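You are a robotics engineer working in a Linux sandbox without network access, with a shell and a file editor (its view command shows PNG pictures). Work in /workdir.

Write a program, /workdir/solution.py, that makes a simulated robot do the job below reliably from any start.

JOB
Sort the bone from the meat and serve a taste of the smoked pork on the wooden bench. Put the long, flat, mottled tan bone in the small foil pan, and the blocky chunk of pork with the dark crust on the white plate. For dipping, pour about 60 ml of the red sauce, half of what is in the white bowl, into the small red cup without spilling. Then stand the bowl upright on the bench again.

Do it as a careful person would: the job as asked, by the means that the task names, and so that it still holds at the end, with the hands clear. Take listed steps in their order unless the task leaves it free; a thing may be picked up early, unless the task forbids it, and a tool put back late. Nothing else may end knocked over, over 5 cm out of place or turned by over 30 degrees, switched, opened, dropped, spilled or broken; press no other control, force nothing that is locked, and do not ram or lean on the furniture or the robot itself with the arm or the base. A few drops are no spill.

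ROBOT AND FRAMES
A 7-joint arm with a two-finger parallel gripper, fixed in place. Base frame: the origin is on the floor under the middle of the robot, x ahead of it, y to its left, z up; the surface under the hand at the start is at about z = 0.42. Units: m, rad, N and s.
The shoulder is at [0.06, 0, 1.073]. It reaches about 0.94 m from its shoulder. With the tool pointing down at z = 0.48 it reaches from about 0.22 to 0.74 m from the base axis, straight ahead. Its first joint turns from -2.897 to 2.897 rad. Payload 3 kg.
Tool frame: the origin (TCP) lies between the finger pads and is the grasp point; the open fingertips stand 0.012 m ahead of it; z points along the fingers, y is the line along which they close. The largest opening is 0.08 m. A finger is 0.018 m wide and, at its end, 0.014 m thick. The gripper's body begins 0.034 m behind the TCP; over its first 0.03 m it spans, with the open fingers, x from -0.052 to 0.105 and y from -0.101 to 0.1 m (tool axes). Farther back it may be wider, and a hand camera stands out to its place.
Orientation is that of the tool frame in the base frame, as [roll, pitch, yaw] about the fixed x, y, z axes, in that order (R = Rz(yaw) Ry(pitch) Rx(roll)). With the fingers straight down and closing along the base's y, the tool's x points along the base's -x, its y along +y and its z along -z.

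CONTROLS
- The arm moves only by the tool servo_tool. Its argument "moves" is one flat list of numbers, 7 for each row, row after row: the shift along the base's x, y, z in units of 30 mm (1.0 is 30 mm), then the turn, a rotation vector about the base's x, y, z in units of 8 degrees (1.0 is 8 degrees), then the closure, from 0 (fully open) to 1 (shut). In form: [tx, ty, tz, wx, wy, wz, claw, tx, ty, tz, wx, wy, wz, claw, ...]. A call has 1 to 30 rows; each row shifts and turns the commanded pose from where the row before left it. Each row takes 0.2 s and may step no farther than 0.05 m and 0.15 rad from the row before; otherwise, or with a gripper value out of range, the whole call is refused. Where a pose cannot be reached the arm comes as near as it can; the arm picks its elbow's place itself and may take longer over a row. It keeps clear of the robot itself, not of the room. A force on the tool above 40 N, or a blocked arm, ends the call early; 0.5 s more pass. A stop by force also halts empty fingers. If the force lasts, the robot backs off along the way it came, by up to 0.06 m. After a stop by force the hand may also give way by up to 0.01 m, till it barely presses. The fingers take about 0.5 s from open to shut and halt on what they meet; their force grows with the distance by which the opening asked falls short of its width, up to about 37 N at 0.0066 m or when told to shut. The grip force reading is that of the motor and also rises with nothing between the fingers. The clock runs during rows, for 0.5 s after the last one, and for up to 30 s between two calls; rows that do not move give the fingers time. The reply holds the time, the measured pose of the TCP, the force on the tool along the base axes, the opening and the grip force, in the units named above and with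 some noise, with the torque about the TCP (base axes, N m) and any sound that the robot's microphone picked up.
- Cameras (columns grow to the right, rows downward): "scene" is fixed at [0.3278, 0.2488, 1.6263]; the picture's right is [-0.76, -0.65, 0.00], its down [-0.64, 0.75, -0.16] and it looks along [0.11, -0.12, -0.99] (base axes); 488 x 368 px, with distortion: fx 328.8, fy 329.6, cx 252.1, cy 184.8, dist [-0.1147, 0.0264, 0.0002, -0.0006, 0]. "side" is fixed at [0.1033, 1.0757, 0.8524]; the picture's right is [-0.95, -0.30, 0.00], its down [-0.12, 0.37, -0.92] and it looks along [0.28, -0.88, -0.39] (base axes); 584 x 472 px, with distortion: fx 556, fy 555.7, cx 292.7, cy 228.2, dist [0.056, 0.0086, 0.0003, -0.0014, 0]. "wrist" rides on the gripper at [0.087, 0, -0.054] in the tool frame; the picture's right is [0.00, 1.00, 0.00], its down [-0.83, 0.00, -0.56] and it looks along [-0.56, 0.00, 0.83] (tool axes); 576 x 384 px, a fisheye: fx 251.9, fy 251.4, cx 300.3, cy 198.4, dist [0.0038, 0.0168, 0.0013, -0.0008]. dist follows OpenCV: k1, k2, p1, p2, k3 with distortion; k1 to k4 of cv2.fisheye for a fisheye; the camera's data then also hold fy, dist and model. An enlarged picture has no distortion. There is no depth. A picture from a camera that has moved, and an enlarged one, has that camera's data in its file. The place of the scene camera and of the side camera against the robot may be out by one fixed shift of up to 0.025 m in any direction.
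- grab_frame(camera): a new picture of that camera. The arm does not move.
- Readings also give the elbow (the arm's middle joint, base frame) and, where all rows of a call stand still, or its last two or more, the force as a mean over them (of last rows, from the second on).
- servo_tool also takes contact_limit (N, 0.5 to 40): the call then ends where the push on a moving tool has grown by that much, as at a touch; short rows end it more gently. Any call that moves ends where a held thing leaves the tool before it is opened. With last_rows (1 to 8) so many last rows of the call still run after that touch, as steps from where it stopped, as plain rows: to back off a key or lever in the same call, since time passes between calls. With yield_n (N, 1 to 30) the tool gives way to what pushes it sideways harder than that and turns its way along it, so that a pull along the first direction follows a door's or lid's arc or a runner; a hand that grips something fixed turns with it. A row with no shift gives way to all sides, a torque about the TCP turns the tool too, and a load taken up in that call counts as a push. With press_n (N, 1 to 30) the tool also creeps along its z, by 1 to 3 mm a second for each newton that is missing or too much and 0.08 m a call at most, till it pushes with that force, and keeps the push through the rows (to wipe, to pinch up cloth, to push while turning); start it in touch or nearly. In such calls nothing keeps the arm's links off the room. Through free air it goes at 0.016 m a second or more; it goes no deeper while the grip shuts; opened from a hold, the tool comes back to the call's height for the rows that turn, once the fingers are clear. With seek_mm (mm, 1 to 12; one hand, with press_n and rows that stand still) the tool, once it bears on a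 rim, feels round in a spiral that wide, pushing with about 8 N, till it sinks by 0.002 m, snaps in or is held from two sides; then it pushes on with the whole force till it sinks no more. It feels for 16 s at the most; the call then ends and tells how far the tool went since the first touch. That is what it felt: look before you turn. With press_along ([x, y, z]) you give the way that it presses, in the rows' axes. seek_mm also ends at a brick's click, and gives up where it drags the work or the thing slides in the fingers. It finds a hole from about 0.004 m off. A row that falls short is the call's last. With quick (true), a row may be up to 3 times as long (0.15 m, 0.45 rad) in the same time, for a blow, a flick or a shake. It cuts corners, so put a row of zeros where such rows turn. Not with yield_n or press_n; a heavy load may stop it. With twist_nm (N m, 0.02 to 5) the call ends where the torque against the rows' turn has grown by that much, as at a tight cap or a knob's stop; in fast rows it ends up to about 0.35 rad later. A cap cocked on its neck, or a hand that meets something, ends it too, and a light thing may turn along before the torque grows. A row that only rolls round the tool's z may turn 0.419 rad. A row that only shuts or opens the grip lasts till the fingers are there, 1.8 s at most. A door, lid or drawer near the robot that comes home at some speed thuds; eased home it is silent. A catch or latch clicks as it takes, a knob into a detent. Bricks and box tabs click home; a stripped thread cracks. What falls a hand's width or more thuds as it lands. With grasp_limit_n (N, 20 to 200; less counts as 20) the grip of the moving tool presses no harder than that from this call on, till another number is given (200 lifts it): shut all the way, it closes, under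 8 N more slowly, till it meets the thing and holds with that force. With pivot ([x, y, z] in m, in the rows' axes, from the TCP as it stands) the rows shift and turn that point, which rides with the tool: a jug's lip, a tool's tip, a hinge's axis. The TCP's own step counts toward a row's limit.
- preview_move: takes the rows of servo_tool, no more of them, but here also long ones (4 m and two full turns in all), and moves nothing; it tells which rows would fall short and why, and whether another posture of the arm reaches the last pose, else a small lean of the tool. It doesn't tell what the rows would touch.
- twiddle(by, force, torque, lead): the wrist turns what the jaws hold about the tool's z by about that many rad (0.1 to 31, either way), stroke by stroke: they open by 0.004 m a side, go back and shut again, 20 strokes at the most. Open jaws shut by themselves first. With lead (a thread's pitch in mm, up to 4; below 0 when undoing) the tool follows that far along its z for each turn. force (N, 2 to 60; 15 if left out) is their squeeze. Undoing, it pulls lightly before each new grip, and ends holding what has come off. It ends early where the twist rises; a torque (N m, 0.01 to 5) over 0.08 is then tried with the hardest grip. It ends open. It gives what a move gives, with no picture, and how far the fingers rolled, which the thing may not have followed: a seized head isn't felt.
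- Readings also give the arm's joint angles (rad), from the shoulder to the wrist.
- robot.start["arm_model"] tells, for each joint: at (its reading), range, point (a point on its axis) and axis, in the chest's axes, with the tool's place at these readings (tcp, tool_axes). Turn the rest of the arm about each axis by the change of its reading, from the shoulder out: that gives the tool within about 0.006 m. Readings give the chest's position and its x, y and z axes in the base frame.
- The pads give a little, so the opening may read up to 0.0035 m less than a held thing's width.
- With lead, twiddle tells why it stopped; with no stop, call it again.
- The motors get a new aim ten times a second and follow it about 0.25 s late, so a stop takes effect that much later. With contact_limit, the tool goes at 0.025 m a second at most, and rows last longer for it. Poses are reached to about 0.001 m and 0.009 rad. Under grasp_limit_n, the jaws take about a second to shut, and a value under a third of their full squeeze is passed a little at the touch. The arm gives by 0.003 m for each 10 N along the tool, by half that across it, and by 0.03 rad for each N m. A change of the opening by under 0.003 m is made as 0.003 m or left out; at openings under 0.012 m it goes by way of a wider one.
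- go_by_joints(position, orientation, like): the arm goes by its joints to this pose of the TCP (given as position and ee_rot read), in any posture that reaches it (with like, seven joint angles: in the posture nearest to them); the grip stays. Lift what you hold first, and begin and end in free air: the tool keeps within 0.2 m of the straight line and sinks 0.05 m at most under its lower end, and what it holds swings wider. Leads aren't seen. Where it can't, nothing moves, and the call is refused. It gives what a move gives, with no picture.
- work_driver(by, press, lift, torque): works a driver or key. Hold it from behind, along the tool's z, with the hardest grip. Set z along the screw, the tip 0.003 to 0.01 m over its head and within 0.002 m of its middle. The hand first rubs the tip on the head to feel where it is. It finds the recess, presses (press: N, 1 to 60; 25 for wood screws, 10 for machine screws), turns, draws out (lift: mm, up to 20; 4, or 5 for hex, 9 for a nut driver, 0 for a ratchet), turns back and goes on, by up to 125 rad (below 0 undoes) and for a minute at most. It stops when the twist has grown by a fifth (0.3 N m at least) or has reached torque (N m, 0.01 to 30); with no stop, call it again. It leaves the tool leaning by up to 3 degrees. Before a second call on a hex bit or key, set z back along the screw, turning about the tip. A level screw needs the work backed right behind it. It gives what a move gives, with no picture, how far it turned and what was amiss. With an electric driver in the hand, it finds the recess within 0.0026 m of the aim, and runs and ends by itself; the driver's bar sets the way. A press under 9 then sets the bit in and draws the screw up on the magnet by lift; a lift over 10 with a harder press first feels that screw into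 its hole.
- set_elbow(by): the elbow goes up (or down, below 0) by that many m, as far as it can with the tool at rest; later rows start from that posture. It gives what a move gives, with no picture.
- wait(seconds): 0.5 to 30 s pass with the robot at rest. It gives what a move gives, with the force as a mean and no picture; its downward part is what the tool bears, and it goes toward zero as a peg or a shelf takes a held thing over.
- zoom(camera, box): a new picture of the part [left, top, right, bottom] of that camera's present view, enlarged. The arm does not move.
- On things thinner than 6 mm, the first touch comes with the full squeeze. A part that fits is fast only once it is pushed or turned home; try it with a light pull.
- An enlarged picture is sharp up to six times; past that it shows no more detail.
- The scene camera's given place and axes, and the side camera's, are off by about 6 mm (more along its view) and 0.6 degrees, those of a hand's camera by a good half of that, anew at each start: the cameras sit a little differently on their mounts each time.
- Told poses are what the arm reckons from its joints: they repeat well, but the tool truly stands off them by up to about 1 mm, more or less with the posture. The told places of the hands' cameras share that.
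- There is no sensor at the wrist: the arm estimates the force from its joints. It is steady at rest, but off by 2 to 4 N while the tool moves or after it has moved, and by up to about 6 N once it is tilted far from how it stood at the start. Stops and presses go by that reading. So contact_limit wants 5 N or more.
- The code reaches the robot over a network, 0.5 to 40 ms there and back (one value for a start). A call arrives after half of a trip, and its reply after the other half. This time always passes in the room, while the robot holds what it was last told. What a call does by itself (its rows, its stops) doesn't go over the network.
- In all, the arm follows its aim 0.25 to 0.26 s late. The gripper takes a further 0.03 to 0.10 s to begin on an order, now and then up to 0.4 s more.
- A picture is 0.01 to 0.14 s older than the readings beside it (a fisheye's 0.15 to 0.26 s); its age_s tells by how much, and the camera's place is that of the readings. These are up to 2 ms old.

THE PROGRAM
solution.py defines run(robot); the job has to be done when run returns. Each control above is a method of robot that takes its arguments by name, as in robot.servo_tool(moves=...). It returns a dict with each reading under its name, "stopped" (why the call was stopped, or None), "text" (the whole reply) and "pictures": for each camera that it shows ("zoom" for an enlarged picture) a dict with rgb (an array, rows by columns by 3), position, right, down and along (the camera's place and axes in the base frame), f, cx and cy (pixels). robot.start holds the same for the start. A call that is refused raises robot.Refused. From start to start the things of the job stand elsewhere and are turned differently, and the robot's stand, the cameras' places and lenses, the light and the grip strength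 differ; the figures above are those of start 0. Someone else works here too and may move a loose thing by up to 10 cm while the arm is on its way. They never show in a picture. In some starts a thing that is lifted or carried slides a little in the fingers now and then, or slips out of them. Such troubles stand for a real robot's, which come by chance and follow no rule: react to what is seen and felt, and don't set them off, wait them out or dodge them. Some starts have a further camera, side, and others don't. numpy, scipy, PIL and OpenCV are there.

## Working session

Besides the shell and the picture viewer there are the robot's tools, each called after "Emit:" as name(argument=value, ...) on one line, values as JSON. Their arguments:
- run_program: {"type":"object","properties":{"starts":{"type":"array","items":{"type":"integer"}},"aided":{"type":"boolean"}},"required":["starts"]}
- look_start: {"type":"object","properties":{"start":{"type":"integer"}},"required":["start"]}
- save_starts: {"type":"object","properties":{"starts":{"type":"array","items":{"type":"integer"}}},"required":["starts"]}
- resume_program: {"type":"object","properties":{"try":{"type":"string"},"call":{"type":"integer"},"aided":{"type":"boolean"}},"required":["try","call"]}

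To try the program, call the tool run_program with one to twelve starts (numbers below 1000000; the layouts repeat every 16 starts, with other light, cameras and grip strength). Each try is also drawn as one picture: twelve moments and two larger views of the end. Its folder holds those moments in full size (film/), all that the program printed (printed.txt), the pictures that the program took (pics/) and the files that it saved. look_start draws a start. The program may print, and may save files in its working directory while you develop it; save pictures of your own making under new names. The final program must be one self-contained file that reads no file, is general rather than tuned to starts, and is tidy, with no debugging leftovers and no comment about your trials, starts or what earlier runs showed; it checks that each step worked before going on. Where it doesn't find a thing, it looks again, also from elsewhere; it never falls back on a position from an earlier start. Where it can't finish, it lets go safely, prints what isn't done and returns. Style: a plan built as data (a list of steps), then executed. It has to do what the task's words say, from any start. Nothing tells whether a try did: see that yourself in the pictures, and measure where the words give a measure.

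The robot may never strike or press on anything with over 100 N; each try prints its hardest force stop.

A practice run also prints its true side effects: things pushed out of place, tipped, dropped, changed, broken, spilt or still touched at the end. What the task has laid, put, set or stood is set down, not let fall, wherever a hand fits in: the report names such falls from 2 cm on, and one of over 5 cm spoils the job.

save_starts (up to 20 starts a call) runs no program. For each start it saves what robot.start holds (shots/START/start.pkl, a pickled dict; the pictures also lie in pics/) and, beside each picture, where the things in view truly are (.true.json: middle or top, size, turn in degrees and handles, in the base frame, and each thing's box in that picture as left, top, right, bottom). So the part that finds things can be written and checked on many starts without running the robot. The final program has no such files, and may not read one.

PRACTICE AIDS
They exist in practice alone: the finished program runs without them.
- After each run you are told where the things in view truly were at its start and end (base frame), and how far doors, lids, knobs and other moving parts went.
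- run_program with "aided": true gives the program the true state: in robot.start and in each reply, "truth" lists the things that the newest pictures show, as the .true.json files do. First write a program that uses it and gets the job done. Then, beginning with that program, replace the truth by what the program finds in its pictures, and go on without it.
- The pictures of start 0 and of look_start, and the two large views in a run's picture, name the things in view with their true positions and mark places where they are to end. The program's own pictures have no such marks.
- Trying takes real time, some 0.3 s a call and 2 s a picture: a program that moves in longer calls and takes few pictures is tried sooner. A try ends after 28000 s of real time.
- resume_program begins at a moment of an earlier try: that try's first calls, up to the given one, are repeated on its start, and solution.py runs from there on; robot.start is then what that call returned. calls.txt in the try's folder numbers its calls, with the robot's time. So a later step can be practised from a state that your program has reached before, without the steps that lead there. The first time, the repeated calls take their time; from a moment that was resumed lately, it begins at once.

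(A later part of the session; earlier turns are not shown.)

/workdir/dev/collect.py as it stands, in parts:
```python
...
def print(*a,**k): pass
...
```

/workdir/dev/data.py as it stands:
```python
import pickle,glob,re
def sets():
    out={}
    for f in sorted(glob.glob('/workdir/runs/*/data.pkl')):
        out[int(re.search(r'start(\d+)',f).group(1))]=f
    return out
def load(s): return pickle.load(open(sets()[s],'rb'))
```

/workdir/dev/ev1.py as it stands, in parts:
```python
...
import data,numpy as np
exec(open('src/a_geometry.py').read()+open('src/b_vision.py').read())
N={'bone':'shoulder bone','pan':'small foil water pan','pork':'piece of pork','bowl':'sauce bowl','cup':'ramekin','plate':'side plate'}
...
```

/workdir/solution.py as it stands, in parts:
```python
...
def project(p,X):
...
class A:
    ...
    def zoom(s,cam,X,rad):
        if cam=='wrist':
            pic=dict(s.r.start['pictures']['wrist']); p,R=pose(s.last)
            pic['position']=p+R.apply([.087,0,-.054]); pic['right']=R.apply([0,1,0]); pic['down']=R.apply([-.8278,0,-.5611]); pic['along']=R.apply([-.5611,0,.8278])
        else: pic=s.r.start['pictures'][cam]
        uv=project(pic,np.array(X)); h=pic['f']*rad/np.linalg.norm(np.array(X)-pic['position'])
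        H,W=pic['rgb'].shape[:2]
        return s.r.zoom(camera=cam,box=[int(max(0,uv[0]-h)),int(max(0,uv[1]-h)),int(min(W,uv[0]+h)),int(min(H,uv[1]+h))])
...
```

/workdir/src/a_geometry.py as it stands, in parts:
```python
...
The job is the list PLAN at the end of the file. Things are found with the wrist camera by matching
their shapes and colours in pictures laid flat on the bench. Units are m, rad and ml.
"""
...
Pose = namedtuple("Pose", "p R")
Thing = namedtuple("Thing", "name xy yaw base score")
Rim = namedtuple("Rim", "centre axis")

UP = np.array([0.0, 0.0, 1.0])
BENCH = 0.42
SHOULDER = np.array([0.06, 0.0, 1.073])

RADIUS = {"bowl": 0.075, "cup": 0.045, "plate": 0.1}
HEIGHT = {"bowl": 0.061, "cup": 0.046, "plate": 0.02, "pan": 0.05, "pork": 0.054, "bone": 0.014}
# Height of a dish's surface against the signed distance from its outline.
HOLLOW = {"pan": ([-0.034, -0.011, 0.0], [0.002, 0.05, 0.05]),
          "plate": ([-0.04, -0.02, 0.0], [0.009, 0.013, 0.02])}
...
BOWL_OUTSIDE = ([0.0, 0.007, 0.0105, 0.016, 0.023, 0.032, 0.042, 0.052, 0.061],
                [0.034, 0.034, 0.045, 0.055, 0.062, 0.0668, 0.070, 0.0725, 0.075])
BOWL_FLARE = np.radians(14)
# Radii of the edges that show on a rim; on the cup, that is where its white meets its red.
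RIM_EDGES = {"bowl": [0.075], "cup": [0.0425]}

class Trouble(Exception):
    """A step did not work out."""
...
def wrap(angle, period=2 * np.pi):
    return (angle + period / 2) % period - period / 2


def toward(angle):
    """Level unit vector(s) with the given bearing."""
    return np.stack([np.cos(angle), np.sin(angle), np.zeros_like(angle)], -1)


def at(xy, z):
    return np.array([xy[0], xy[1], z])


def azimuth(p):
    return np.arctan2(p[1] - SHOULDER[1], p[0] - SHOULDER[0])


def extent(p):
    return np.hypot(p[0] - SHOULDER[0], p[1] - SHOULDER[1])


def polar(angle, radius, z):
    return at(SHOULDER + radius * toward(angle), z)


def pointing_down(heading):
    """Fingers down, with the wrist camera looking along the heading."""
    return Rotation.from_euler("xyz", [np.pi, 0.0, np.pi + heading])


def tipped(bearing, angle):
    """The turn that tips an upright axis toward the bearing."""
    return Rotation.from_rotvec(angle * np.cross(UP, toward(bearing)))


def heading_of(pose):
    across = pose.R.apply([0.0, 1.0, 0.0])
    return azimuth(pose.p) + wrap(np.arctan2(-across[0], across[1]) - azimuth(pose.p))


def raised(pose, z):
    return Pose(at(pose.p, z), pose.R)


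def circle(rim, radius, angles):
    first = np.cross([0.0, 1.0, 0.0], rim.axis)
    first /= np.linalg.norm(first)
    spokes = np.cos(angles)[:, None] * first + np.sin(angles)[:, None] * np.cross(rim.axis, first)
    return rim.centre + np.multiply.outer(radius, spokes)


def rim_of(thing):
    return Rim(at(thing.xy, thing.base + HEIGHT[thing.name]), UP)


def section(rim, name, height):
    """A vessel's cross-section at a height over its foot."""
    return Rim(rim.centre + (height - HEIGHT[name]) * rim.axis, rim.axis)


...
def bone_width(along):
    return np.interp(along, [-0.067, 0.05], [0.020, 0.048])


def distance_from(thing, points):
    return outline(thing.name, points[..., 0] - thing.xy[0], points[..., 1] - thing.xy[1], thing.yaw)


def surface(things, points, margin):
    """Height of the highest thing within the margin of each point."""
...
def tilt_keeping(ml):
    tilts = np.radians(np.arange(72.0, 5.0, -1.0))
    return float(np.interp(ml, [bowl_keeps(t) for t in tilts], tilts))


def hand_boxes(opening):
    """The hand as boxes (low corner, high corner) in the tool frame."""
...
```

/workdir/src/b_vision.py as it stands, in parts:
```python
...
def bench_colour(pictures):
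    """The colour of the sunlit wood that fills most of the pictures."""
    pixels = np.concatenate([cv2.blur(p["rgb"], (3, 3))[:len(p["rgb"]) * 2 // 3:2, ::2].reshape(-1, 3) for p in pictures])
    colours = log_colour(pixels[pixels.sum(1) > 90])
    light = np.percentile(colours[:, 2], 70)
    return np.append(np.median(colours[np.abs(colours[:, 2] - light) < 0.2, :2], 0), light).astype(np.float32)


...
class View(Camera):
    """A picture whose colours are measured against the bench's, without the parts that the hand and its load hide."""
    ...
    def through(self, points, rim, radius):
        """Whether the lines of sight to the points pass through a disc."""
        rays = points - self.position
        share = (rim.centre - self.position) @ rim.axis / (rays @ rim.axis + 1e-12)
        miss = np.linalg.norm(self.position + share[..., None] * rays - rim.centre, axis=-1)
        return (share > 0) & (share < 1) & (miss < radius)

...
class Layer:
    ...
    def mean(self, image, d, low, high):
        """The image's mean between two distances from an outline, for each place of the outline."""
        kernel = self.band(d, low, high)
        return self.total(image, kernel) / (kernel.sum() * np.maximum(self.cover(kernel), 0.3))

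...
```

```bash
cd /workdir && python3 - <<'E'
s=open('src/a_geometry.py').read()
s=s.replace('"cup": [0.0425]','"cup": [0.0432]')
s=s.replace('''def circle(rim, radius, angles):''','''def backed(pose, distance):
    return Pose(pose.p - distance * pose.R.apply(UP), pose.R)


def compose(a, b):
    return Pose(a.p + a.R.apply(b.p), a.R * b.R)


def inverse(pose):
    return Pose(-pose.R.inv().apply(pose.p), pose.R.inv())


def frame(foot, yaw):
    """The pose of an upright thing."""
    return Pose(foot, Rotation.from_rotvec(np.multiply.outer(yaw, UP)))


def carried(pose, points):
    """Points of a frame at each of its poses."""
    return pose.p[..., None, :] + points @ pose.R.inv().as_matrix()


def circle(rim, radius, angles):''')
s=s.replace('''    return Rotation.from_euler("xyz", [np.pi, 0.0, np.pi + heading])''','''    return Rotation.from_rotvec(np.multiply.outer(heading, UP)) * Rotation.from_euler("y", np.pi)''')
s=s.replace('''    return Rotation.from_rotvec(angle * np.cross(UP, toward(bearing)))''','''    return Rotation.from_rotvec(np.asarray(angle)[..., None] * np.cross(UP, toward(bearing)))''')
s=s.replace('''    return np.arctan2(p[1] - SHOULDER[1], p[0] - SHOULDER[0])''','''    return np.arctan2(p[..., 1] - SHOULDER[1], p[..., 0] - SHOULDER[0])''')
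s=s.replace('''    return np.hypot(p[0] - SHOULDER[0], p[1] - SHOULDER[1])''','''    return np.hypot(p[..., 0] - SHOULDER[0], p[..., 1] - SHOULDER[1])''')
s=s.replace('''np.arctan2(-across[0], across[1])''','''np.arctan2(-across[..., 0], across[..., 1])''')
s=s.replace('''Rim = namedtuple("Rim", "centre axis")
''','''Rim = namedtuple("Rim", "centre axis")
Load = namedtuple("Load", "name grip home gap")  # grip: its pose in the tool frame; home: where it was taken from
''')
s=s.replace('''SHOULDER = np.array([0.06, 0.0, 1.073])
''','''SHOULDER = np.array([0.06, 0.0, 1.073])
OPEN = 0.08
FINGERTIP = 0.012
OVERHEAD = 0.502  # a height that clears everything on the bench
''')
open('src/a_geometry.py','w').write(s)
E
cat > src/c_arm.py <<'E'
# ---------------------------------------------------------------- the arm

def between(start, goal, step, turn):
    """Poses that ease from one to the other, turning about the vertical and keeping away from the robot's column."""
    swing = heading_of(goal) - heading_of(start)
    lean = (frame(0, -swing).R * goal.R * start.R.inv()).as_rotvec()
    nearest = min(extent(start.p), extent(goal.p), 0.36)

    def pose(share):
        p = start.p + share * (goal.p - start.p)
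        return Pose(polar(azimuth(p), max(extent(p), nearest), p[2]),
                    frame(0, share * swing).R * Rotation.from_rotvec(share * lean) * start.R)

    pace = 20 * np.linalg.norm(np.diff([pose(s).p for s in np.linspace(0, 1, 21)], axis=0), axis=1).max()
    count = int(np.ceil(1.5 * max(pace / step, np.hypot(swing, np.linalg.norm(lean)) / turn) + 1e-6))
    return [pose(s * s * (3 - 2 * s)) for s in np.linspace(0, 1, count + 1)[1:]]


class Arm:
    def __init__(self, robot):
        self.robot, self.state, self.claw = robot, robot.start, 0.0
        self.pace = BRISK

    @property
    def pose(self):
        return Pose(np.array(self.state["position"]), Rotation.from_euler("xyz", self.state["ee_rot"]))

    @property
    def gap(self):
        return self.state["finger_gap"]

    def rows(self, poses):
        rows = []
        for last, pose in zip([self.pose] + poses, poses):
            rows += [*((pose.p - last.p) / 0.03), *((pose.R * last.R.inv()).as_rotvec() / np.radians(8)), self.claw]
        return [float(value) for value in rows]

    def reaches(self, poses):
        path = [p for a, b in zip([self.pose] + poses, poses) for p in between(a, b, 0.45, 1.4)]
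        path = path if len(path) <= 30 else poses
        try:
            return "would fall short" not in self.robot.preview_move(moves=self.rows(path))
        except self.robot.Refused:
            return False

    def follow(self, poses, **options):
        """Runs through the poses and tells whether that was stopped."""
        for first in range(0, len(poses), 30):
            part = poses[first:first + 30]
            self.state = self.robot.servo_tool(moves=self.rows(part), **options)
            if self.state["stopped"]:
                return True
            if np.linalg.norm(self.pose.p - part[-1].p) > 0.012 or (self.pose.R * part[-1].R.inv()).magnitude() > 0.08:
                raise Trouble("the arm fell short of a pose")
        return False

    def move(self, *goals):
        path = [p for a, b in zip((self.pose,) + goals, goals) for p in between(a, b, *self.pace)]
        if self.follow(path + path[-1:]):
            raise Trouble("a move was stopped")

    def touch(self, goal, force):
        """Feels its way straight to the goal and tells whether it met something."""
        start = self.pose
        count = int(min(np.linalg.norm(goal.p - start.p) / 0.004 + 2, 30))
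        turn = (goal.R * start.R.inv()).as_rotvec()
        return self.follow([Pose(start.p + s * (goal.p - start.p), Rotation.from_rotvec(s * turn) * start.R)
                            for s in np.linspace(0, 1, count + 1)[1:]], contact_limit=force)

    def fingers(self, opening, rows=3):
        """Takes the fingers to an opening over a number of rows, and lets them settle."""
        claws = np.linspace(1 - min(self.gap, OPEN) / OPEN, 1 - np.clip(opening, 0, OPEN) / OPEN, rows + 1)[1:]
        self.claw = float(claws[-1])
        self.state = self.robot.servo_tool(moves=[v for c in [*claws, self.claw] for v in [0.0] * 6 + [float(c)]])

    def rest(self, seconds):
        self.state = self.robot.wait(seconds=seconds)


E
cat > src/d_planning.py <<'E'
# ---------------------------------------------------------------- choosing poses

def slack(pose):
    """Roughly the reach that is left at a low pose, where the shoulder's joint limit holds the elbow up."""
    elbow = SHOULDER + 0.299 * toward(azimuth(pose.p)) - 0.131 * UP
    along = pose.R.apply(UP)
    arm = elbow - pose.p + 0.207 * along
    height = (arm * along).sum(-1)
    return 0.388 - np.hypot(height, np.sqrt((arm * arm).sum(-1) - height ** 2) - 0.088)


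def strain(pose):
    """A cost for a wrist that is turned far round or drawn close to the column."""
    twist = np.abs(heading_of(pose) - azimuth(pose.p))
    return 0.002 * twist + 0.1 * np.maximum(twist - 1.75, 0) + 0.2 * np.maximum(0.29 - extent(pose.p), 0)


def hand_points(opening):
    """Points on the underside of the fingers, the hand's body and its camera."""
    slabs = [([-0.03, -0.101], [0.03, 0.101], -0.034), ([-0.052, -0.025], [0.105, 0.025], -0.034)]
    slabs += [(low[:2], high[:2], high[2]) for low, high in hand_boxes(opening)[1:]]
    return np.array([(x, y, z) for low, high, z in slabs
                     for x, y in product(*(np.linspace(a, b, int((b - a) / 0.022) + 2) for a, b in zip(low, high)))])


def thing_points(name):
    """Points on the underside of a thing, in its own frame."""
    if name == "bowl":
        return np.concatenate([circle(Rim(z * UP, UP), r, np.linspace(0, 2 * np.pi, 24, endpoint=False))
                               for z, r in zip(*BOWL_OUTSIDE)])
    along = np.linspace(-1, 1, 5) * (0.064 if name == "bone" else 0.025)
    return np.array([(u, side * (bone_width(u) / 2 - 0.003 if name == "bone" else 0.025), 0.0)
                     for u in along for side in (-1, 1)])


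def crowding(things, points):
    """A cost that grows as the points come near the things; it is prohibitive where they meet."""
    cost = 0.0
    for margin, price in ((0.0, 1.0), (0.004, 0.03), (0.008, 0.015), (0.012, 0.008), (0.018, 0.004), (0.026, 0.002)):
        top = surface(things, points, margin)
        cost = cost + price * ((top > BENCH) & (points[..., 2] < top + 0.001 + 0.3 * margin)).any(-1)
    return cost


def lift_needed(things, points, margin):
    return (surface(things, points, margin) - points[..., 2]).max(-1)


def ranked(poses, cost):
    """The cheapest of the poses, best first."""
    return [(k, Pose(poses.p[k], poses.R[int(k)])) for k in np.argsort(cost)[:20] if cost[k] < 0.5]


def options(*choices):
    return np.array(list(product(*choices))).T


def hover(pose, lowest):
    """The pose, raised until the point that hangs the given way under the TCP clears everything."""
    return raised(pose, max(OVERHEAD + lowest, pose.p[2] + 0.03))


def food_grasps(thing, others, dish, now):
    """Ways to take the bone across its width or the pork by two faces, as (pose, opening), best first."""
    if thing.name == "bone":
        turn, along, roll, pitch = options((0, np.pi), np.arange(-0.02, 0.041, 0.01), (-0.07, 0, 0.07), (-0.15, 0, 0.15))
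        depth, opening = 0.0155 + 0.042 * np.abs(roll) + 0.009 * np.abs(pitch), 0.066
        cost = 0.15 * np.abs(along - 0.01)
    else:
        turn, depth, roll, pitch = options(np.arange(4) * np.pi / 2, (0.03, 0.037), (-0.1, 0, 0.1), (-0.24, -0.12, 0, 0.12, 0.24))
        along, opening, cost = 0 * turn, OPEN, 0.5 * (depth - 0.03)
    p = at(thing.xy, thing.base) + along[:, None] * toward(thing.yaw) + depth[:, None] * UP
    poses = Pose(p, pointing_down(thing.yaw + turn) * Rotation.from_rotvec(np.stack([roll, pitch, 0 * roll], 1)))
    cost = cost + crowding(others, carried(poses, hand_points(opening))) + strain(poses)
    cost += 0.08 * np.abs(roll) + 0.03 * np.abs(pitch) + 3 * np.maximum(0.003 - slack(poses), 0)
    cost += 0.001 * np.abs(heading_of(poses) - heading_of(now))
    if thing.name == "bone" and extent(dish.xy) > 0.6:  # a bone that juts ahead of the fingers reaches farther
        cost += 0.3 * np.maximum(0.025 + along * np.cos(turn), 0)
    return [(pose, opening) for _, pose in ranked(poses, cost)]


def placings(load, dish, others, now):
    """Poses in which the held thing lies in the dish, or hangs as little over it as the arm can reach, best first."""
    shifts = np.arange(-0.04, 0.041, 0.01)
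    turn, x, y, lean = options(np.radians(np.arange(-100, 101, 10 if load.name == "bone" else 25)), shifts, shifts,
                               (0, 0.08, 0.16) if load.name == "bone" else (0, 0.05))
    outward = azimuth(dish.xy)
    yaw = outward + turn - heading_of(inverse(load.grip))
    lying = frame(at(dish.xy, BENCH) + np.stack([x, y, 0 * x], 1), yaw)
    lying = Pose(lying.p, tipped(outward, -lean) * lying.R)
    poses, body = compose(lying, inverse(load.grip)), carried(lying, thing_points(load.name))
    hand = carried(poses, hand_points(load.gap + RELEASE))
    rests = lift_needed([dish], body, 0.0)
    lift = np.max([rests, lift_needed([dish] + others, hand, 0.005) + 0.003, -slack(poses) / 0.72], 0)
    cost = lift + np.maximum(lift - rests - 0.012, 0) + 0.5 * lift_needed([dish], body, 0.005) + 0.08 * np.hypot(x, y)
    cost += 0.02 * lean + strain(poses) + 0.001 * np.abs(heading_of(poses) - heading_of(now))
    return [pose for _, pose in ranked(Pose(poses.p + lift[:, None] * UP, poses.R), cost)]


def bowl_grip(side):
    """The bowl's pose in the tool frame when its wall is pinched across from the pouring lip, which lies along its x."""
    R = tipped(0.0, -BOWL_FLARE) * pointing_down(side * np.pi / 2)
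    return inverse(Pose(np.array([0.0015 - RADIUS["bowl"], 0.0, HEIGHT["bowl"]]) + 0.016 * R.apply(UP), R))


def pouring(grip, cup, bearing, tilt, back=0.0):
    """The tool's pose for the bowl tilted toward the bearing, with its lip as low over the cup as it safely goes."""
    R = tipped(bearing, tilt) * frame(0, bearing).R
    lip = at(cup.xy, cup.base + HEIGHT["cup"]) - 0.012 * toward(bearing)
    bowl = Pose(lip - R.apply([RADIUS["bowl"], 0.0, HEIGHT["bowl"]]), R)
    lift = lift_needed([cup], carried(bowl, thing_points("bowl")), 0.008) + 0.008
    return compose(Pose(bowl.p + lift * UP - back * toward(bearing), R), inverse(grip))


def bearings(grip, place):
    """Bearings of the bowl's lip for which the hand faces away from the robot, as near to that as may be first."""
    return azimuth(place) - heading_of(inverse(grip)) + np.radians([0, 20, -20, 40, -40, 60, -60, 80, -80, 100, -100])


def pour_ways(grip, cup, others):
    """Bearings to pour along, as (cost, bearing), best first."""
    ways = []
    for bearing in bearings(grip, cup.xy):
        poses = [pouring(grip, cup, bearing, np.radians(tilt), back) for tilt, back in ((25, PEEK), (35, 0), (50, 0))]
        points = np.concatenate([carried(compose(pose, grip), thing_points("bowl")) for pose in poses])
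        ways.append((crowding(others, points) + max(strain(pose) for pose in poses), bearing))
    return sorted(way for way in ways if way[0] < 0.5)


def bowl_grasps(bowl, cup, others, now):
    """Poses in which to pinch the bowl's wall, best first."""
    found = []
    for grip in (bowl_grip(1), bowl_grip(-1)):
        ways = pour_ways(grip, cup, others)
        for bearing in bearings(grip, bowl.xy) if ways else ():
            pose = compose(frame(at(bowl.xy, bowl.base), bearing), inverse(grip))
            cost = crowding(others + [cup], carried(pose, hand_points(PINCH))) + strain(pose) + ways[0][0]
            found.append((cost + 0.001 * abs(heading_of(pose) - heading_of(now)), pose, grip))
    return [entry[1:] for entry in sorted(found, key=lambda entry: entry[0]) if entry[0] < 0.5]


E
python3 - <<'E'
s=open('/workdir/src/a_geometry.py').read()
s=s.replace('''OPEN = 0.08
''','''OPEN = 0.08
PINCH = 0.04  # the opening with which the fingers straddle the bowl's wall
RELEASE = 0.014  # how much wider the fingers go to let go in a dish
PEEK = 0.035  # how far the bowl is drawn back so that the camera sees the cup
BRISK, GENTLE = (0.045, 0.135), (0.025, 0.08)  # largest shift and turn in a row
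''')
open('/workdir/src/a_geometry.py','w').write(s)
E
cat > dev/ev3.py <<'E'
import sys,time;sys.path.insert(0,'dev')
import data,numpy as np
exec(''.join(open(f'src/{f}.py').read() for f in('a_geometry','b_vision','c_arm','d_planning')))
N={'bone':'shoulder bone','pan':'small foil water pan','pork':'piece of pork','bowl':'sauce bowl','cup':'ramekin','plate':'side plate'}
d=np.degrees
for s in range(16,32):
    T=data.load(s)[3][2]; th={n:Thing(n,np.array(T[N[n]]['centre'][:2]),np.radians(T[N[n]]['yaw']),BENCH,1) for n in N}
    cl=[t for k,t in T.items() if 'claw' in k]
    o=[];t0=time.time()
    for n,dish in(('bone','pan'),('pork','plate')):
        oth=[t for k,t in th.items() if k!=n]; now=Pose(at(th[n].xy,.6),pointing_down(azimuth(th[n].xy)))
        g,op=food_grasps(th[n],oth,th[dish],now)[0]
        fr=frame(at(th[n].xy,BENCH),th[n].yaw); grip=compose(inverse(g),fr)
        hp=carried(g,hand_points(op)); cd=9
        if cl:
            c=cl[0]; y=np.radians(c['yaw']); q=hp[hp[:,2]<.453]-c['centre']; 
            if len(q): cd=np.hypot(np.maximum(abs(q@toward(y))-c['size'][0]/2,0),np.maximum(abs(q@toward(y+np.pi/2))-c['size'][1]/2,0)).min()
        L=Load(n,grip,fr,.04 if n=='bone' else .05)
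        p=placings(L,th[dish],[t for t in oth if t.name!=dish],g)[0]
        w=compose(p,grip); b=carried(w,thing_points(n))
        o.append(f"{n}: tw{d(heading_of(g)-azimuth(g.p)):4.0f} tilt{d(np.arccos(-g.R.apply(UP)[2])):3.0f} off{grip.p[0]*1e3:4.0f} crowd {crowding(oth,hp):.3f} claw{min(cd,.999)*1e3:4.0f} sl{slack(g)*1e3:4.0f} -> tw{d(heading_of(p)-azimuth(p.p)):4.0f} tilt{d(np.arccos(w.R.apply(UP)[2])):3.0f} off{np.linalg.norm(w.p[:2]-th[dish].xy)*1e3:3.0f} z{(w.p[2]-BENCH)*1e3:3.0f} drop{-lift_needed([th[dish]],b,0)*1e3:3.0f} |")
        del th[n]
    oth=[th['pan'],th['plate']]
    g,grip=bowl_grasps(th['bowl'],th['cup'],oth,Pose(at(th['bowl'].xy,.6),pointing_down(azimuth(th['bowl'].xy))))[0]
    w=pour_ways(grip,th['cup'],oth)[0]
    print(s,*o,f"bowl tw{d(heading_of(g)-azimuth(g.p)):4.0f} pour {w[0]:.3f} {d(wrap(w[1]-azimuth(th['cup'].xy))):4.0f} e{extent(th['cup'].xy):.2f} {time.time()-t0:.1f}s")
E
python3 dev/ev3.py
```

```text
16 bone: tw -36 tilt  0 off -20 crowd 0.000 claw 999 sl  85 -> tw  31 tilt  0 off  0 z  5 drop  3 | pork: tw  40 tilt  0 off   0 crowd 0.000 claw 999 sl  74 -> tw   0 tiltnan off  0 z  9 drop -0 | bowl tw -11 pour 0.000  -70 e0.33 0.3s
17 bone: tw  92 tilt  0 off -20 crowd 0.000 claw 102 sl  84 -> tw  62 tilt  0 off  0 z  5 drop  3 | pork: tw  22 tiltnan off   0 crowd 0.000 claw 519 sl  41 -> tw  -0 tilt  0 off  0 z  9 drop -0 | bowl tw -10 pour 0.000  -70 e0.41 0.3s
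18 bone: tw -48 tilt  0 off -20 crowd 0.006 claw 999 sl  83 -> tw  62 tilt  0 off  0 z  5 drop  3 | pork: tw -29 tiltnan off   0 crowd 0.000 claw 999 sl  82 -> tw   0 tiltnan off  0 z  9 drop -0 | bowl tw  12 pour 0.000   70 e0.44 0.3s
19 bone: tw -23 tilt  9 off  -3 crowd 0.014 claw 999 sl  63 -> tw  59 tilt  9 off  0 z 20 drop 10 | pork: tw -41 tilt  0 off   0 crowd 0.000 claw 999 sl  49 -> tw  -0 tiltnan off  0 z  9 drop -0 | bowl tw -10 pour 0.000  -70 e0.46 0.3s
20 bone: tw  46 tilt  4 off -20 crowd 0.002 claw 999 sl  56 -> tw  62 tilt  0 off 10 z 19 drop 17 | pork: tw  39 tiltnan off   0 crowd 0.000 claw 999 sl  58 -> tw  -0 tilt  0 off  0 z  9 drop -0 | bowl tw -10 pour 0.000  -70 e0.46 0.3s
21 bone: tw  58 tilt  4 off -20 crowd 0.014 claw 999 sl  77 -> tw  -1 tilt  5 off 10 z 20 drop 12 | pork: tw  49 tilt  0 off   0 crowd 0.000 claw 999 sl  58 -> tw   0 tilt  0 off  0 z  9 drop -0 | bowl tw  12 pour 0.000   70 e0.50 0.3s
22 bone: tw -56 tilt  0 off -20 crowd 0.000 claw 999 sl  56 -> tw  52 tilt  5 off 10 z 18 drop 12 | pork: tw -25 tilt  0 off   0 crowd 0.000 claw 999 sl  50 -> tw  -0 tiltnan off  0 z  9 drop -0 | bowl tw -10 pour 0.001  -90 e0.28 0.3s
23 bone: tw -25 tilt  0 off -20 crowd 0.000 claw 999 sl  33 -> tw  33 tilt  5 off 22 z 19 drop  1 | pork: tw -28 tilt  0 off   0 crowd 0.000 claw 999 sl  51 -> tw   0 tiltnan off  0 z  9 drop -0 | bowl tw   9 pour 0.000   70 e0.35 0.3s
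24 bone: tw -54 tilt  9 off -17 crowd 0.029 claw 999 sl  68 -> tw  52 tilt  0 off 10 z 12 drop 10 | pork: tw  34 tilt  0 off   0 crowd 0.000 claw 999 sl  40 -> tw  -0 tilt  0 off  0 z  9 drop -0 | bowl tw  -9 pour 0.000  -70 e0.34 0.3s
25 bone: tw -35 tilt  9 off -17 crowd 0.029 claw 999 sl  91 -> tw  51 tiltnan off  0 z 14 drop 12 | pork: tw  43 tilt  0 off   0 crowd 0.000 claw 999 sl  52 -> tw   0 tilt  0 off  0 z  9 drop -0 | bowl tw -10 pour 0.000  -70 e0.43 0.3s
26 bone: tw -50 tilt  4 off -20 crowd 0.014 claw 999 sl  72 -> tw  62 tilt  0 off  0 z  6 drop  4 | pork: tw  70 tilt  0 off   0 crowd 0.000 claw 999 sl  60 -> tw   0 tiltnan off  0 z  9 drop -0 | bowl tw -10 pour 0.000  -70 e0.38 0.3s
27 bone: tw -42 tiltnan off -20 crowd 0.000 claw 120 sl  88 -> tw -31 tilt  0 off  0 z  4 drop  2 | pork: tw  36 tilt  0 off   0 crowd 0.000 claw 247 sl  65 -> tw  -0 tilt  0 off  0 z  9 drop -0 | bowl tw -10 pour 0.000  -70 e0.39 0.3s
28 bone: tw -79 tilt  4 off -10 crowd 0.002 claw 112 sl  81 -> tw -20 tiltnan off  0 z  6 drop  4 | pork: tw  19 tiltnan off   0 crowd 0.000 claw 306 sl  53 -> tw   0 tiltnan off  0 z  9 drop -0 | bowl tw -28 pour 0.000  -70 e0.45 0.3s
29 bone: tw  36 tilt  4 off -20 crowd 0.002 claw  93 sl  52 -> tw  72 tiltnan off  0 z  6 drop  4 | pork: tw   2 tiltnan off   0 crowd 0.000 claw 566 sl   3 -> tw   0 tilt  0 off  0 z  9 drop -0 | bowl tw -11 pour 0.000  -70 e0.52 0.3s
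30 bone: tw -55 tilt  0 off -20 crowd 0.000 claw 999 sl  56 -> tw  61 tilt  5 off  0 z 11 drop  6 | pork: tw  47 tilt  0 off   0 crowd 0.000 claw 999 sl  71 -> tw   0 tilt  0 off  0 z  9 drop -0 | bowl tw  11 pour 0.000   70 e0.52 0.3s
31 bone: tw -75 tilt  0 off -20 crowd 0.000 claw  21 sl  88 -> tw  72 tilt  0 off  0 z  7 drop  5 | pork: tw -36 tilt  0 off   0 crowd 0.000 claw 266 sl  42 -> tw   0 tilt  0 off  0 z  9 drop -0 | bowl tw -12 pour 0.000  -70 e0.42 0.3s/workdir/dev/ev3.py:21: RuntimeWarning: invalid value encountered in arccos
  o.append(f"{n}: tw{d(heading_of(g)-azimuth(g.p)):4.0f} tilt{d(np.arccos(-g.R.apply(UP)[2])):3.0f} off{grip.p[0]*1e3:4.0f} crowd {crowding(oth,hp):.3f} claw{min(cd,.999)*1e3:4.0f} sl{slack(g)*1e3:4.0f} -> tw{d(heading_of(p)-azimuth(p.p)):4.0f} tilt{d(np.arccos(w.R.apply(UP)[2])):3.0f} off{np.linalg.norm(w.p[:2]-th[dish].xy)*1e3:3.0f} z{(w.p[2]-BENCH)*1e3:3.0f} drop{-lift_needed([th[dish]],b,0)*1e3:3.0f} |")
```

```bash
cd /workdir && cat > src/e_steps.py <<'E'
# ---------------------------------------------------------------- looking

class Job:
    """What the robot knows of the bench, and what it holds."""

    def __init__(self, robot):
        self.robot, self.arm = robot, Arm(robot)
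        self.things, self.load = {}, None
        self.white, self.mount = bench_colour([robot.start["pictures"]["wrist"]]), np.zeros(3)
        self.fill = self.keep = None  # ml in the bowl at first, and ml to leave in it

    def others(self, *names):
        """The things on the bench but for those named, those in a dish and the one that is held."""
        held = self.load.name if self.load else None
        return [thing for name, thing in self.things.items() if name not in names and name != held]

    def held_rim(self):
        bowl = compose(self.arm.pose, self.load.grip)
        return Rim(bowl.p + bowl.R.apply(HEIGHT["bowl"] * UP), bowl.R.apply(UP))

    def view(self, picture):
        boxes, bowl = list(hand_boxes(self.arm.gap)), None
        if self.load and self.load.name == "bowl":
            bowl = self.held_rim()
        elif self.load:
            points = thing_points(self.load.name)
            points = carried(self.load.grip, np.concatenate([points, points + HEIGHT[self.load.name] * UP]))
            boxes.append((points.min(0) - 0.003, points.max(0) + 0.003))
        return View(picture, self.white, self.mount, self.arm.pose, boxes, bowl)

    def glance(self):
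        return self.view(self.robot.grab_frame(camera="wrist")["pictures"]["wrist"])

    def close_up(self, view, name):
        """An enlarged picture of a vessel, from where the view was taken."""
        ring = circle(rim_of(self.things[name]), RADIUS[name] + 0.02, np.linspace(0, 2 * np.pi, 24))
        column, row, _ = view.project(ring)
        rows, columns = view.data["rgb"].shape[:2]
        box = np.clip([column.min(), row.min(), column.max(), row.max()], 0, [columns, rows] * 2)
        return self.view(self.robot.zoom(camera="wrist", box=[int(edge) for edge in box])["pictures"]["zoom"])

    def note(self, thing):
        """Takes a sighting if it is a sure one, and tells whether it was."""
        if thing.score < SURE[thing.name]:
            return False
        dishes = [dish for dish in self.others(thing.name) if dish.name in HOLLOW and thing.name in DISH]
        self.things[thing.name] = thing._replace(base=float(surface(dishes, at(thing.xy, BENCH), 0.0)))
        return True

    def spot(self, name, view, reach=0.12):
        known = self.things[name]
        return self.note(locate(name, [view], known.xy, (reach, reach), known.base))


def survey(job, *names):
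    """Searches the whole bench for the things, from ever more places."""
    missing, views = list(names or SURE), []
    job.arm.move(raised(job.arm.pose, max(job.arm.pose.p[2], 0.6)))
    for sweep in SWEEPS:
        for degrees, radius, z in sweep:
            job.arm.move(Pose(polar(np.radians(degrees), radius, z), pointing_down(np.radians(degrees))))
            views.append(job.glance())
        if not job.things:
            job.white = bench_colour([view.data for view in views])
        for view in views:
            view.white = job.white
        missing = [name for name in missing if not job.note(locate(name, views[-len(sweep):], (0.45, 0.0), (0.4, 0.7)))]
        if not missing:
            return
    raise Trouble("not found: " + ", ".join(missing))


def vantage(thing, turn=0.0, z=0.61):
    """A pose from which the wrist camera has the thing in full view."""
    bearing = azimuth(thing.xy)
    return Pose(polar(bearing, np.clip(extent(thing.xy), 0.33, 0.68), z), pointing_down(bearing + turn))


def inspect(job, name):
    """Looks at a thing from above, and searches for it if it isn't near where it was. Gives the view."""
    for turn in (0.0, 0.7, -0.7):
        if name not in job.things or turn < 0 and not job.load:
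            survey(job, name)
        for _ in range(2):
            before = job.things[name]
            job.arm.move(raised(job.arm.pose, max(job.arm.pose.p[2], 0.56)), vantage(before, turn))
            view = job.glance()
            if not job.spot(name, view):
                break
            if np.linalg.norm(job.things[name].xy - before.xy) < 0.03:
                return view
    raise Trouble(f"the {name} is not to be seen")


def measure_rim(job, name, view):
    """A vessel's rim in an enlarged picture, with that picture; no rim where it doesn't fit well."""
    close = job.close_up(view, name)
    rim, fit = fit_rim(close, name, rim_of(job.things[name]), [0.002, 0.002, 0.005])
    return (rim if fit > 0.6 else None), close


def calibrate(job):
    """Finds how the wrist camera sits on its mount, from where the cup's rim appears as the hand turns."""
    for _ in range(2):
        inspect(job, "cup")
        equations, centres = [], []
        for turn, z in ((0.0, 0.61), (-0.9, 0.58), (0.9, 0.58)):
            job.arm.move(vantage(job.things["cup"], turn, z))
            view = job.glance()
            rim = measure_rim(job, "cup", view)[0] if job.spot("cup", view, 0.02) else None
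            if rim is not None:
                equations.append(np.hstack([-view.axes, np.eye(3)[:, :2]]))
                centres.append(rim.centre - rim_of(job.things["cup"]).centre * UP)
        if len(centres) == 3:
            equations, centres = np.vstack(equations), np.concatenate(centres)
            solution = np.linalg.lstsq(equations, centres, rcond=None)[0]
            if np.abs(equations @ solution - centres).max() < 0.003 and np.linalg.norm(solution[:3]) < 0.02:
                job.mount = solution[:3]
                return


def sauce_seen(job, name):
    """The ml in the bowl or the cup as it stands on the bench; None if no level shows."""
    for _ in range(2):
        rim, close = measure_rim(job, name, inspect(job, name))
        if rim is not None:
            return sauce_in(close, name, rim)
    return None


def unmoved(before, after, tolerance):
    period = {"bone": 2 * np.pi, "pan": np.pi, "pork": np.pi / 2}.get(before.name, 1e-9)
    return np.linalg.norm(after.xy - before.xy) < tolerance and abs(wrap(after.yaw - before.yaw, period)) < 25 * tolerance


def approach(job, name, plan):
    """Goes to wait over a thing until two looks show it where it was planned for. The plan gives (way there, ...)."""
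    for attempt in range(6):
        planned, chosen = job.things[name], plan()
        job.arm.move(*chosen[0])
        for reach in (0.12, 0.03):
            if not job.spot(name, job.glance(), reach):
                inspect(job, name)
                break
            if not unmoved(planned, job.things[name], 0.004 + 0.001 * attempt):
                break
        else:
            return chosen[1:]
    raise Trouble(f"the {name} is not where it was at each look")


# ---------------------------------------------------------------- handling

def way_to(job, pose):
    """Up, across and down to a pose."""
    now = job.arm.pose
    return [raised(now, pose.p[2]), pose] if now.p[2] < pose.p[2] - 0.004 else [pose]


def first_in_reach(job, choices, what):
    """The first of the choices (way there, poses that follow, ...) that the arm can go through."""
    for way, after, *rest in choices:
        if job.arm.reaches(way + after):
            return (way, *after, *rest)
    raise Trouble(f"no way to {what} is clear and in reach")


def look_around(job, name):
    """Looks at a thing and its neighbours."""
    view = inspect(job, name)
    for thing in job.others(name):
        if np.linalg.norm(thing.xy - job.things[name].xy) < 0.3:
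            job.spot(thing.name, view, 0.02) or job.spot(thing.name, view)


def seize(job, name, grasp, widths):
    """Goes down to the grasp and shuts the fingers, if the thing is still there."""
    arm, start, planned = job.arm, job.arm.pose, job.things[name]
    try:
        if arm.touch(grasp, 8) and np.linalg.norm(arm.pose.p - grasp.p) > 0.004:
            raise Trouble(f"the hand met something on its way to the {name}")
        if job.spot(name, job.glance(), 0.05) and not unmoved(planned, job.things[name], 0.012):
            raise Trouble(f"the {name} has moved")
        opening = arm.gap
        arm.fingers(0.0, 5)
        if not widths[0] < arm.gap < widths[1]:
            arm.fingers(opening)
            raise Trouble(f"the fingers did not close on the {name}")
    except Trouble:
        arm.move(start)
        raise


def still_held(job):
    if job.arm.gap < job.load.gap - max(0.002, 0.35 * job.load.gap):
        name, job.load = job.load.name, None
        raise Trouble(f"the {name} slipped out of the fingers")


def pick_up(job, name):
    arm = job.arm
    look_around(job, name)

    def plan():
        grasps = food_grasps(job.things[name], job.others(name), job.things[DISH[name]], arm.pose)
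        return first_in_reach(job, ((way_to(job, hover(pose, FINGERTIP)), [pose], opening) for pose, opening in grasps),
                              f"take the {name}")

    grasp, opening = approach(job, name, plan)
    thing = job.things[name]
    arm.fingers(opening, 1)
    seize(job, name, grasp, (0.014, 0.066))
    grip = compose(inverse(arm.pose), frame(at(thing.xy, thing.base), thing.yaw))
    job.load = Load(name, Pose(grip.p * [1, 0, 1], grip.R), arm.pose, arm.gap)
    arm.move(hover(arm.pose, grip.p[2]))
    still_held(job)


def release(job, opening):
    """Opens the fingers slowly and draws them back along their length."""
    job.arm.fingers(opening, 6)
    job.load, job.arm.pace = None, BRISK
    pose = job.arm.pose
    job.arm.move(backed(pose, 0.02), backed(pose, max(OVERHEAD + 0.02 - pose.p[2], 0.04)))


def lower(job, pose, beyond):
    """Lowers the load until it rests, a little beyond the pose if need be and possible. Gives the height left over."""
    deeper = raised(pose, pose.p[2] - beyond)
    job.arm.touch(deeper if job.arm.reaches([deeper]) else pose, 6)
    still_held(job)
    return job.arm.pose.p[2] - pose.p[2]


def put_down(job, name):
    arm, load, dish = job.arm, job.load, DISH[name]

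    def plan():
        still_held(job)
        poses = placings(load, job.things[dish], job.others(dish), arm.pose)
        return first_in_reach(job, ((way_to(job, hover(pose, load.grip.p[2])), [pose]) for pose in poses),
                              f"put the {name} down")

    for _ in range(3):
        pose, = approach(job, dish, plan)
        above = arm.pose
        if lower(job, pose, 0.003) < 0.018:
            lying = compose(arm.pose, load.grip)
            release(job, min(arm.gap + RELEASE, OPEN))
            job.note(job.things[name]._replace(xy=lying.p[:2]))
            return
        arm.move(above)
    raise Trouble(f"the {name} meets something on its way into the {dish}")


def lies_in_dish(job, name):
    dish = DISH[name]
    view = inspect(job, dish)
    if not job.spot(name, view):
        inspect(job, name)
    if distance_from(job.things[dish], job.things[name].xy) > -0.035:
        raise Trouble(f"the {name} lies beside the middle of the {dish}")


def feel_bowl(job):
    """Measures how the bowl sits in the fingers, and gives the view that was taken for it."""
    still_held(job)
    view, tool, rim = job.glance(), job.arm.pose, job.held_rim()
    bare = View(view.data, job.white, job.mount, tool, hand_boxes(job.arm.gap))
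    for shift, turn in ((0.0015, 0.025), (0.004, 0.08), (0.006, 0.16)):
        fitted, fit = fit_rim(bare, "bowl", rim, shift, turn, tool.p)
        if fit > 0.8:
            lip = fitted.centre - tool.p
            lip -= (lip @ fitted.axis) * fitted.axis
            lip /= np.linalg.norm(lip)
            R = Rotation.from_matrix(np.stack([lip, np.cross(fitted.axis, lip), fitted.axis], 1))
            job.load = job.load._replace(grip=compose(inverse(tool), Pose(section(fitted, "bowl", 0.0).centre, R)))
            break
    return job.view(view.data)


def upright(job, foot):
    """The tool's pose for the held bowl upright on a point, turned as it is now."""
    lip = compose(job.arm.pose, job.load.grip).R.apply([1.0, 0.0, 0.0])
    return compose(frame(foot, np.arctan2(lip[1], lip[0])), inverse(job.load.grip))


def take_bowl(job):
    arm = job.arm
    look_around(job, "cup")
    if job.fill is None:
        job.fill = sauce_seen(job, "bowl") or 2 * MEASURE
        job.keep = job.fill - portion(job)
    look_around(job, "bowl")
    arm.fingers(PINCH, 1)

    def plan():
        grasps = bowl_grasps(job.things["bowl"], job.things["cup"], job.others("bowl", "cup"), arm.pose)
        return first_in_reach(job, ((way_to(job, backed(pose, 0.052)), [pose], grip) for pose, grip in grasps), "take the bowl")

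    grasp, grip = approach(job, "bowl", plan)
    seize(job, "bowl", grasp, (0.0015, 0.012))
    job.load, arm.pace = Load("bowl", grip, arm.pose, arm.gap), GENTLE
    foot = at(job.things["bowl"].xy, BENCH + 0.025)
    arm.move(upright(job, foot))
    feel_bowl(job)
    arm.move(upright(job, at(foot, OVERHEAD - 0.005)))


def portion(job):
    """The ml to serve: the measure asked for, which is to be half of the bowl."""
    return (MEASURE + job.fill / 2) / 2


def pour(job):
    arm, last = job.arm, tilt_keeping(job.keep)
    safe = min(tilt_keeping(job.fill) - np.radians(5), last)

    def pose(bearing, tilt, back=0.0):
        return pouring(job.load.grip, job.things["cup"], bearing, tilt, back)

    def choices():
        for _, bearing in pour_ways(job.load.grip, job.things["cup"], job.others("cup")):
            peek, grip = pose(bearing, safe, PEEK), job.load.grip
            over = compose(frame(at(compose(peek, grip).p, OVERHEAD - 0.005), bearing), inverse(grip))
            near = np.linalg.norm(arm.pose.p - peek.p) < 0.02
            yield [peek] if near else [level_overhead(job), over, peek], [pose(bearing, safe), pose(bearing, last + 0.05)], bearing

    bearing = approach(job, "cup", lambda: first_in_reach(job, choices(), "pour"))[-1]
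    try:
        arm.move(pose(bearing, safe))
        for tilt in np.append(np.linspace(safe, last, int((last - safe) / TILT_STEP) + 2)[1:], last):
            view = feel_bowl(job)
            if tilt > safe + 2 * TILT_STEP and fit_rim(view, "cup", rim_of(job.things["cup"]), 0.002)[1] < 0.5:
                raise Trouble("the cup is no longer under the bowl's lip")
            if arm.follow(between(arm.pose, pose(bearing, tilt), 0.01, 0.014)):
                raise Trouble("the bowl met something as it was tilted")
        arm.rest(DRAIN)
    finally:
        if job.load:
            arm.follow(between(arm.pose, pose(bearing, safe), *GENTLE))
            arm.rest(1.0)


def level_overhead(job):
    """The tool's pose for the held bowl upright and clear of everything, over where it is now."""
    return upright(job, at(compose(job.arm.pose, job.load.grip).p, OVERHEAD - 0.005))


def stand_bowl(job):
    """Stands the bowl where it was taken from, or on the nearest free spot."""
    arm, home = job.arm, job.things["bowl"]
    arm.move(level_overhead(job))
    view = feel_bowl(job)
    for thing in job.others():
        job.spot(thing.name, view, 0.02)
    x, y = options(*[np.arange(-0.12, 0.121, 0.02)] * 2)
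    feet = at(home.xy, BENCH) + np.stack([x, y, 0 * x], 1)
    cost = crowding(job.others(), feet[:, None] + thing_points("bowl")) + 0.5 * np.hypot(x, y)
    turn = heading_of(job.load.home) - heading_of(inverse(job.load.grip))
    for _ in range(4):
        foot = feet[np.argmin(cost)]
        cost += np.linalg.norm(feet - foot, axis=1) < 0.035
        arm.move(compose(frame(at(foot, OVERHEAD - 0.005), turn), inverse(job.load.grip)))
        feel_bowl(job)
        arm.move(upright(job, at(foot, OVERHEAD - 0.005)))
        if lower(job, upright(job, foot), 0.006) < 0.007:
            job.things["bowl"] = home._replace(xy=foot[:2])
            release(job, PINCH)
            return
        arm.move(level_overhead(job))
    raise Trouble("the bowl finds no free spot")


def sauce_served(job):
    """Checks that the bowl stands and that the cup holds its portion; if that is short, less is to be kept."""
    left, served = sauce_seen(job, "bowl"), sauce_seen(job, "cup")
    readings = [ml for ml in (served, None if left is None else job.fill - left) if ml is not None]
    if not readings:
        raise Trouble("no sauce level shows")
    print(f"About {np.mean(readings):.0f} ml of {job.fill:.0f} ml are in the cup.")
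    short = portion(job) - max(readings)
    if short > 9:
        job.keep -= min(short, 15)
        raise Trouble("the cup holds too little")


def clear_away(job):
    pose = job.arm.pose
    job.arm.move(raised(pose, max(pose.p[2], 0.7)))


def let_go(job):
    """Sets down whatever is held, where it was taken from."""
    arm = job.arm
    try:
        arm.rest(0.5)
        if job.load:
            still_held(job)
            if job.load.name == "bowl":
                stand_bowl(job)
            else:
                arm.move(*way_to(job, hover(job.load.home, job.load.grip.p[2])))
                lower(job, job.load.home, 0.002)
                release(job, min(arm.gap + RELEASE, OPEN))
    except Trouble as trouble:
        print(f"While letting go: {trouble}.")
    if not job.load:
        arm.pace = BRISK


# ---------------------------------------------------------------- the plan

PLAN = [
    ("find the things", [(survey,), (calibrate,)]),
    ("put the bone in the foil pan", [(pick_up, "bone"), (put_down, "bone"), (lies_in_dish, "bone")]),
    ("put the pork on the plate", [(pick_up, "pork"), (put_down, "pork"), (lies_in_dish, "pork")]),
    ("pour the sauce and stand the bowl", [(take_bowl,), (pour,), (stand_bowl,), (sauce_served,)]),
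    ("take the hand clear", [(clear_away,)]),
]


def carry_out(job, title, actions):
    """Tries a step until its checks pass, letting go after each trouble, and tells whether they did."""
    for _ in range(TRIES):
        try:
            for action, *arguments in actions:
                action(job, *arguments)
            return True
        except (Trouble, job.robot.Refused) as trouble:
            print(f"Trying to {title}: {trouble}.")
            let_go(job)
    return False


def run(robot):
    job = Job(robot)
    undone = [title for title, actions in PLAN if not carry_out(job, title, actions)]
    print("Not done: " + "; ".join(undone) + "." if undone else "The job is done.")
E
python3 - <<'E'
s=open('/workdir/src/a_geometry.py').read()
s=s.replace('''RADIUS = {"bowl"''','''DISH = {"bone": "pan", "pork": "plate"}
MEASURE = 60.0
TRIES = 5
TILT_STEP, DRAIN = np.radians(3), 4.0  # the bowl is tilted step by step, then drains for so many seconds
# The score from which a sighting counts.
SURE = {"pan": 0.18, "plate": 0.2, "bowl": 0.25, "cup": 0.4, "bone": 0.35, "pork": 0.16}
# Places to search the bench from: azimuth in degrees, distance from the shoulder's axis, height.
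SWEEPS = [[(-35, 0.38, 0.72), (0, 0.38, 0.72), (35, 0.38, 0.72)],
          [(55, 0.5, 0.7), (20, 0.55, 0.7), (-20, 0.55, 0.7), (-55, 0.5, 0.7)],
          [(-65, 0.33, 0.78), (-20, 0.33, 0.78), (20, 0.33, 0.78), (65, 0.33, 0.78)]]

RADIUS = {"bowl"''')
open('/workdir/src/a_geometry.py','w').write(s)
E
cat > dev/tail.py <<'E'


# ======== development logging
import pickle as _pk, time as _tm, traceback as _tb
_LOG=[]; _TXT=[]; _T={}
_N={'bone':'shoulder bone','pan':'small foil water pan','pork':'piece of pork','bowl':'sauce bowl','cup':'ramekin','plate':'side plate'}
_J=[None]
def _say(*a): _TXT.append(f"{_J[0].arm.state['t'] if _J[0] else 0:6.1f} "+' '.join(str(x) for x in a))
class _R:
    def __init__(s,r): s.r=r; s.start=r.start; s.Refused=r.Refused; s.n=0
    def __getattr__(s,k):
        def f(**kw):
            o=getattr(s.r,k)(**kw); s.n+=1
            for t in o.get('truth',[]): _T[t['name']]=t
            if k=='servo_tool':
                _TXT.append(f"   #{s.n} t{o['t']:.1f} n{len(kw['moves'])//7} p{o['position']} e{o['ee_rot']} F{o['force']} gap{o['finger_gap']} {o['finger_force']} {(o['stopped'] or '')[:110]} {[ (q,o[q]) for q in o if 'reach' in q]}")
            if k=='preview_move' and 'would fall short' in o: _TXT.append('   preview: '+str(o['would fall short'])[:170])
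            return o
        return f
_view=Job.view
def _v(self,picture):
    v=_view(self,picture)
    if not _LOG or _LOG[-1]['view']['data'] is not picture:
        _LOG.append(dict(call=self.robot.n,t=self.arm.state['t'],view=dict(data=picture,white=v.white,mount=self.mount,tool=(v.tool.p,v.tool.R.as_quat()),boxes=v.boxes,bowl=None if v.bowl is None else tuple(v.bowl)),truth=dict(_T),step=_S[-1],things={k:tuple(t) for k,t in self.things.items()}))
    return v
Job.view=_v
_S=['']
_locate=locate
def locate(name,views,centre,reach,base=BENCH):
    th=_locate(name,views,centre,reach,base); t=_T.get(_N[name]); e=''
    if t:
        per={'bone':360,'pan':180,'pork':90}.get(name)
        e=f"err {np.linalg.norm(th.xy-t['centre'][:2])*1e3:.0f}"+(f"/{wrap(np.degrees(th.yaw)-t['yaw'],per):+.0f}" if per else '')
    _say(f"see[{len(_LOG)-1}] {name} r{reach[0]} {np.round(th.xy,3)} {np.degrees(th.yaw):.0f} s{th.score:.2f}{'' if th.score>=SURE[name] else ' LOW'} z{views[0].tool.p[2]:.3f} {e}")
    return th
_fit=fit_rim
def fit_rim(view,name,rim,*a):
    r,q=_fit(view,name,rim,*a); t=_T.get(_N[name])
    _say(f"rim[{len(_LOG)-1}] {name} {np.round(r.centre,4)} moved {np.round((r.centre-rim.centre)*1e3,1)} tilt {np.degrees(np.arccos(np.clip(r.axis[2],-1,1))):.1f} (was {np.degrees(np.arccos(np.clip(rim.axis[2],-1,1))):.1f}) q{q:.2f}",(t['centre'],t['tilt']) if t else '')
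    return r,q
_si=sauce_in
def sauce_in(*a):
    r=_si(*a); _say('sauce',a[1],r); return r
def _wrap(f):
    def g(job,*a):
        _J[0]=job; _S.append(f.__name__+str(a)); _say('==',f.__name__,a)
        try: return f(job,*a)
        except Trouble as e: _say('TROUBLE',e); raise
        finally:
            if f.__name__=='calibrate': _say('mount',np.round(job.mount*1e3,1))
    return g
PLAN=[(t,[(_wrap(a[0]),*a[1:]) for a in acts]) for t,acts in PLAN]
_run=run
def run(robot):
    for t in robot.start.get('truth',[]): _T[t['name']]=t
    try: _run(_R(robot))
    except Exception: print(_tb.format_exc()[-700:])
    finally:
        open('log.txt','w').write('\n'.join(_TXT)+'\n'); _pk.dump(_LOG,open('log.pkl','wb'))
E
cat > dev/build.sh <<'E'
#!/bin/bash
cd /workdir
python3 - "$@" <<'P'
import sys,glob
parts=[open(f).read().strip('\n') for f in sorted(glob.glob('src/*.py'))]
s='\n\n\n'.join(parts)+'\n'
for extra in sys.argv[1:]: s+=open(f'dev/{extra}.py').read()
compile(s,'solution.py','exec'); open('solution.py','w').write(s); print(len(s.splitlines()),'lines')
P
E
chmod +x dev/build.sh; dev/build.sh tail
```

```text
1178 lines
```

Emit:
run_program(starts=[0], aided=true)

```text
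start 0: the program ran to its end; ended at 371 s after 260 calls; force stops 0; side effects: none; picture: runs/007_start0/film.png
truly, at the start (base frame, m): shoulder bone middle [0.347, 0.209, 0.426], turned 2.0 degrees; small foil water pan middle [0.603, 0.352, 0.445], turned -119.0 degrees; piece of pork middle [0.59, 0.064, 0.447], turned -133.0 degrees; side plate middle [0.579, -0.309, 0.43], turned 96.0 degrees; sauce bowl middle [0.428, 0.021, 0.451], turned -75.0 degrees; ramekin middle [0.336, -0.188, 0.443], turned -35.0 degrees; right deck bench top [0.49, 0.15, 0.42], turned -90.0 degrees
truly, at the end (base frame, m): shoulder bone middle [0.608, 0.358, 0.43], turned 53.0 degrees; small foil water pan middle [0.603, 0.352, 0.445], turned -119.0 degrees; piece of pork middle [0.58, -0.309, 0.453], turned 150.0 degrees; side plate middle [0.579, -0.309, 0.43], turned 96.0 degrees; sauce bowl middle [0.428, 0.024, 0.451], turned -75.0 degrees; ramekin middle [0.336, -0.188, 0.443], turned -35.0 degrees; right deck bench top [0.49, 0.15, 0.42], turned -90.0 degrees
Trying to pour the sauce and stand the bowl: not found: cup.
Trying to pour the sauce and stand the bowl: not found: cup.
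Trying to pour the sauce and stand the bowl: not found: cup.
Trying to pour the sauce and stand the bowl: not found: cup.
Trying to pour the sauce and stand the bowl: not found: cup.
Not done: pour the sauce and stand the bowl.
```

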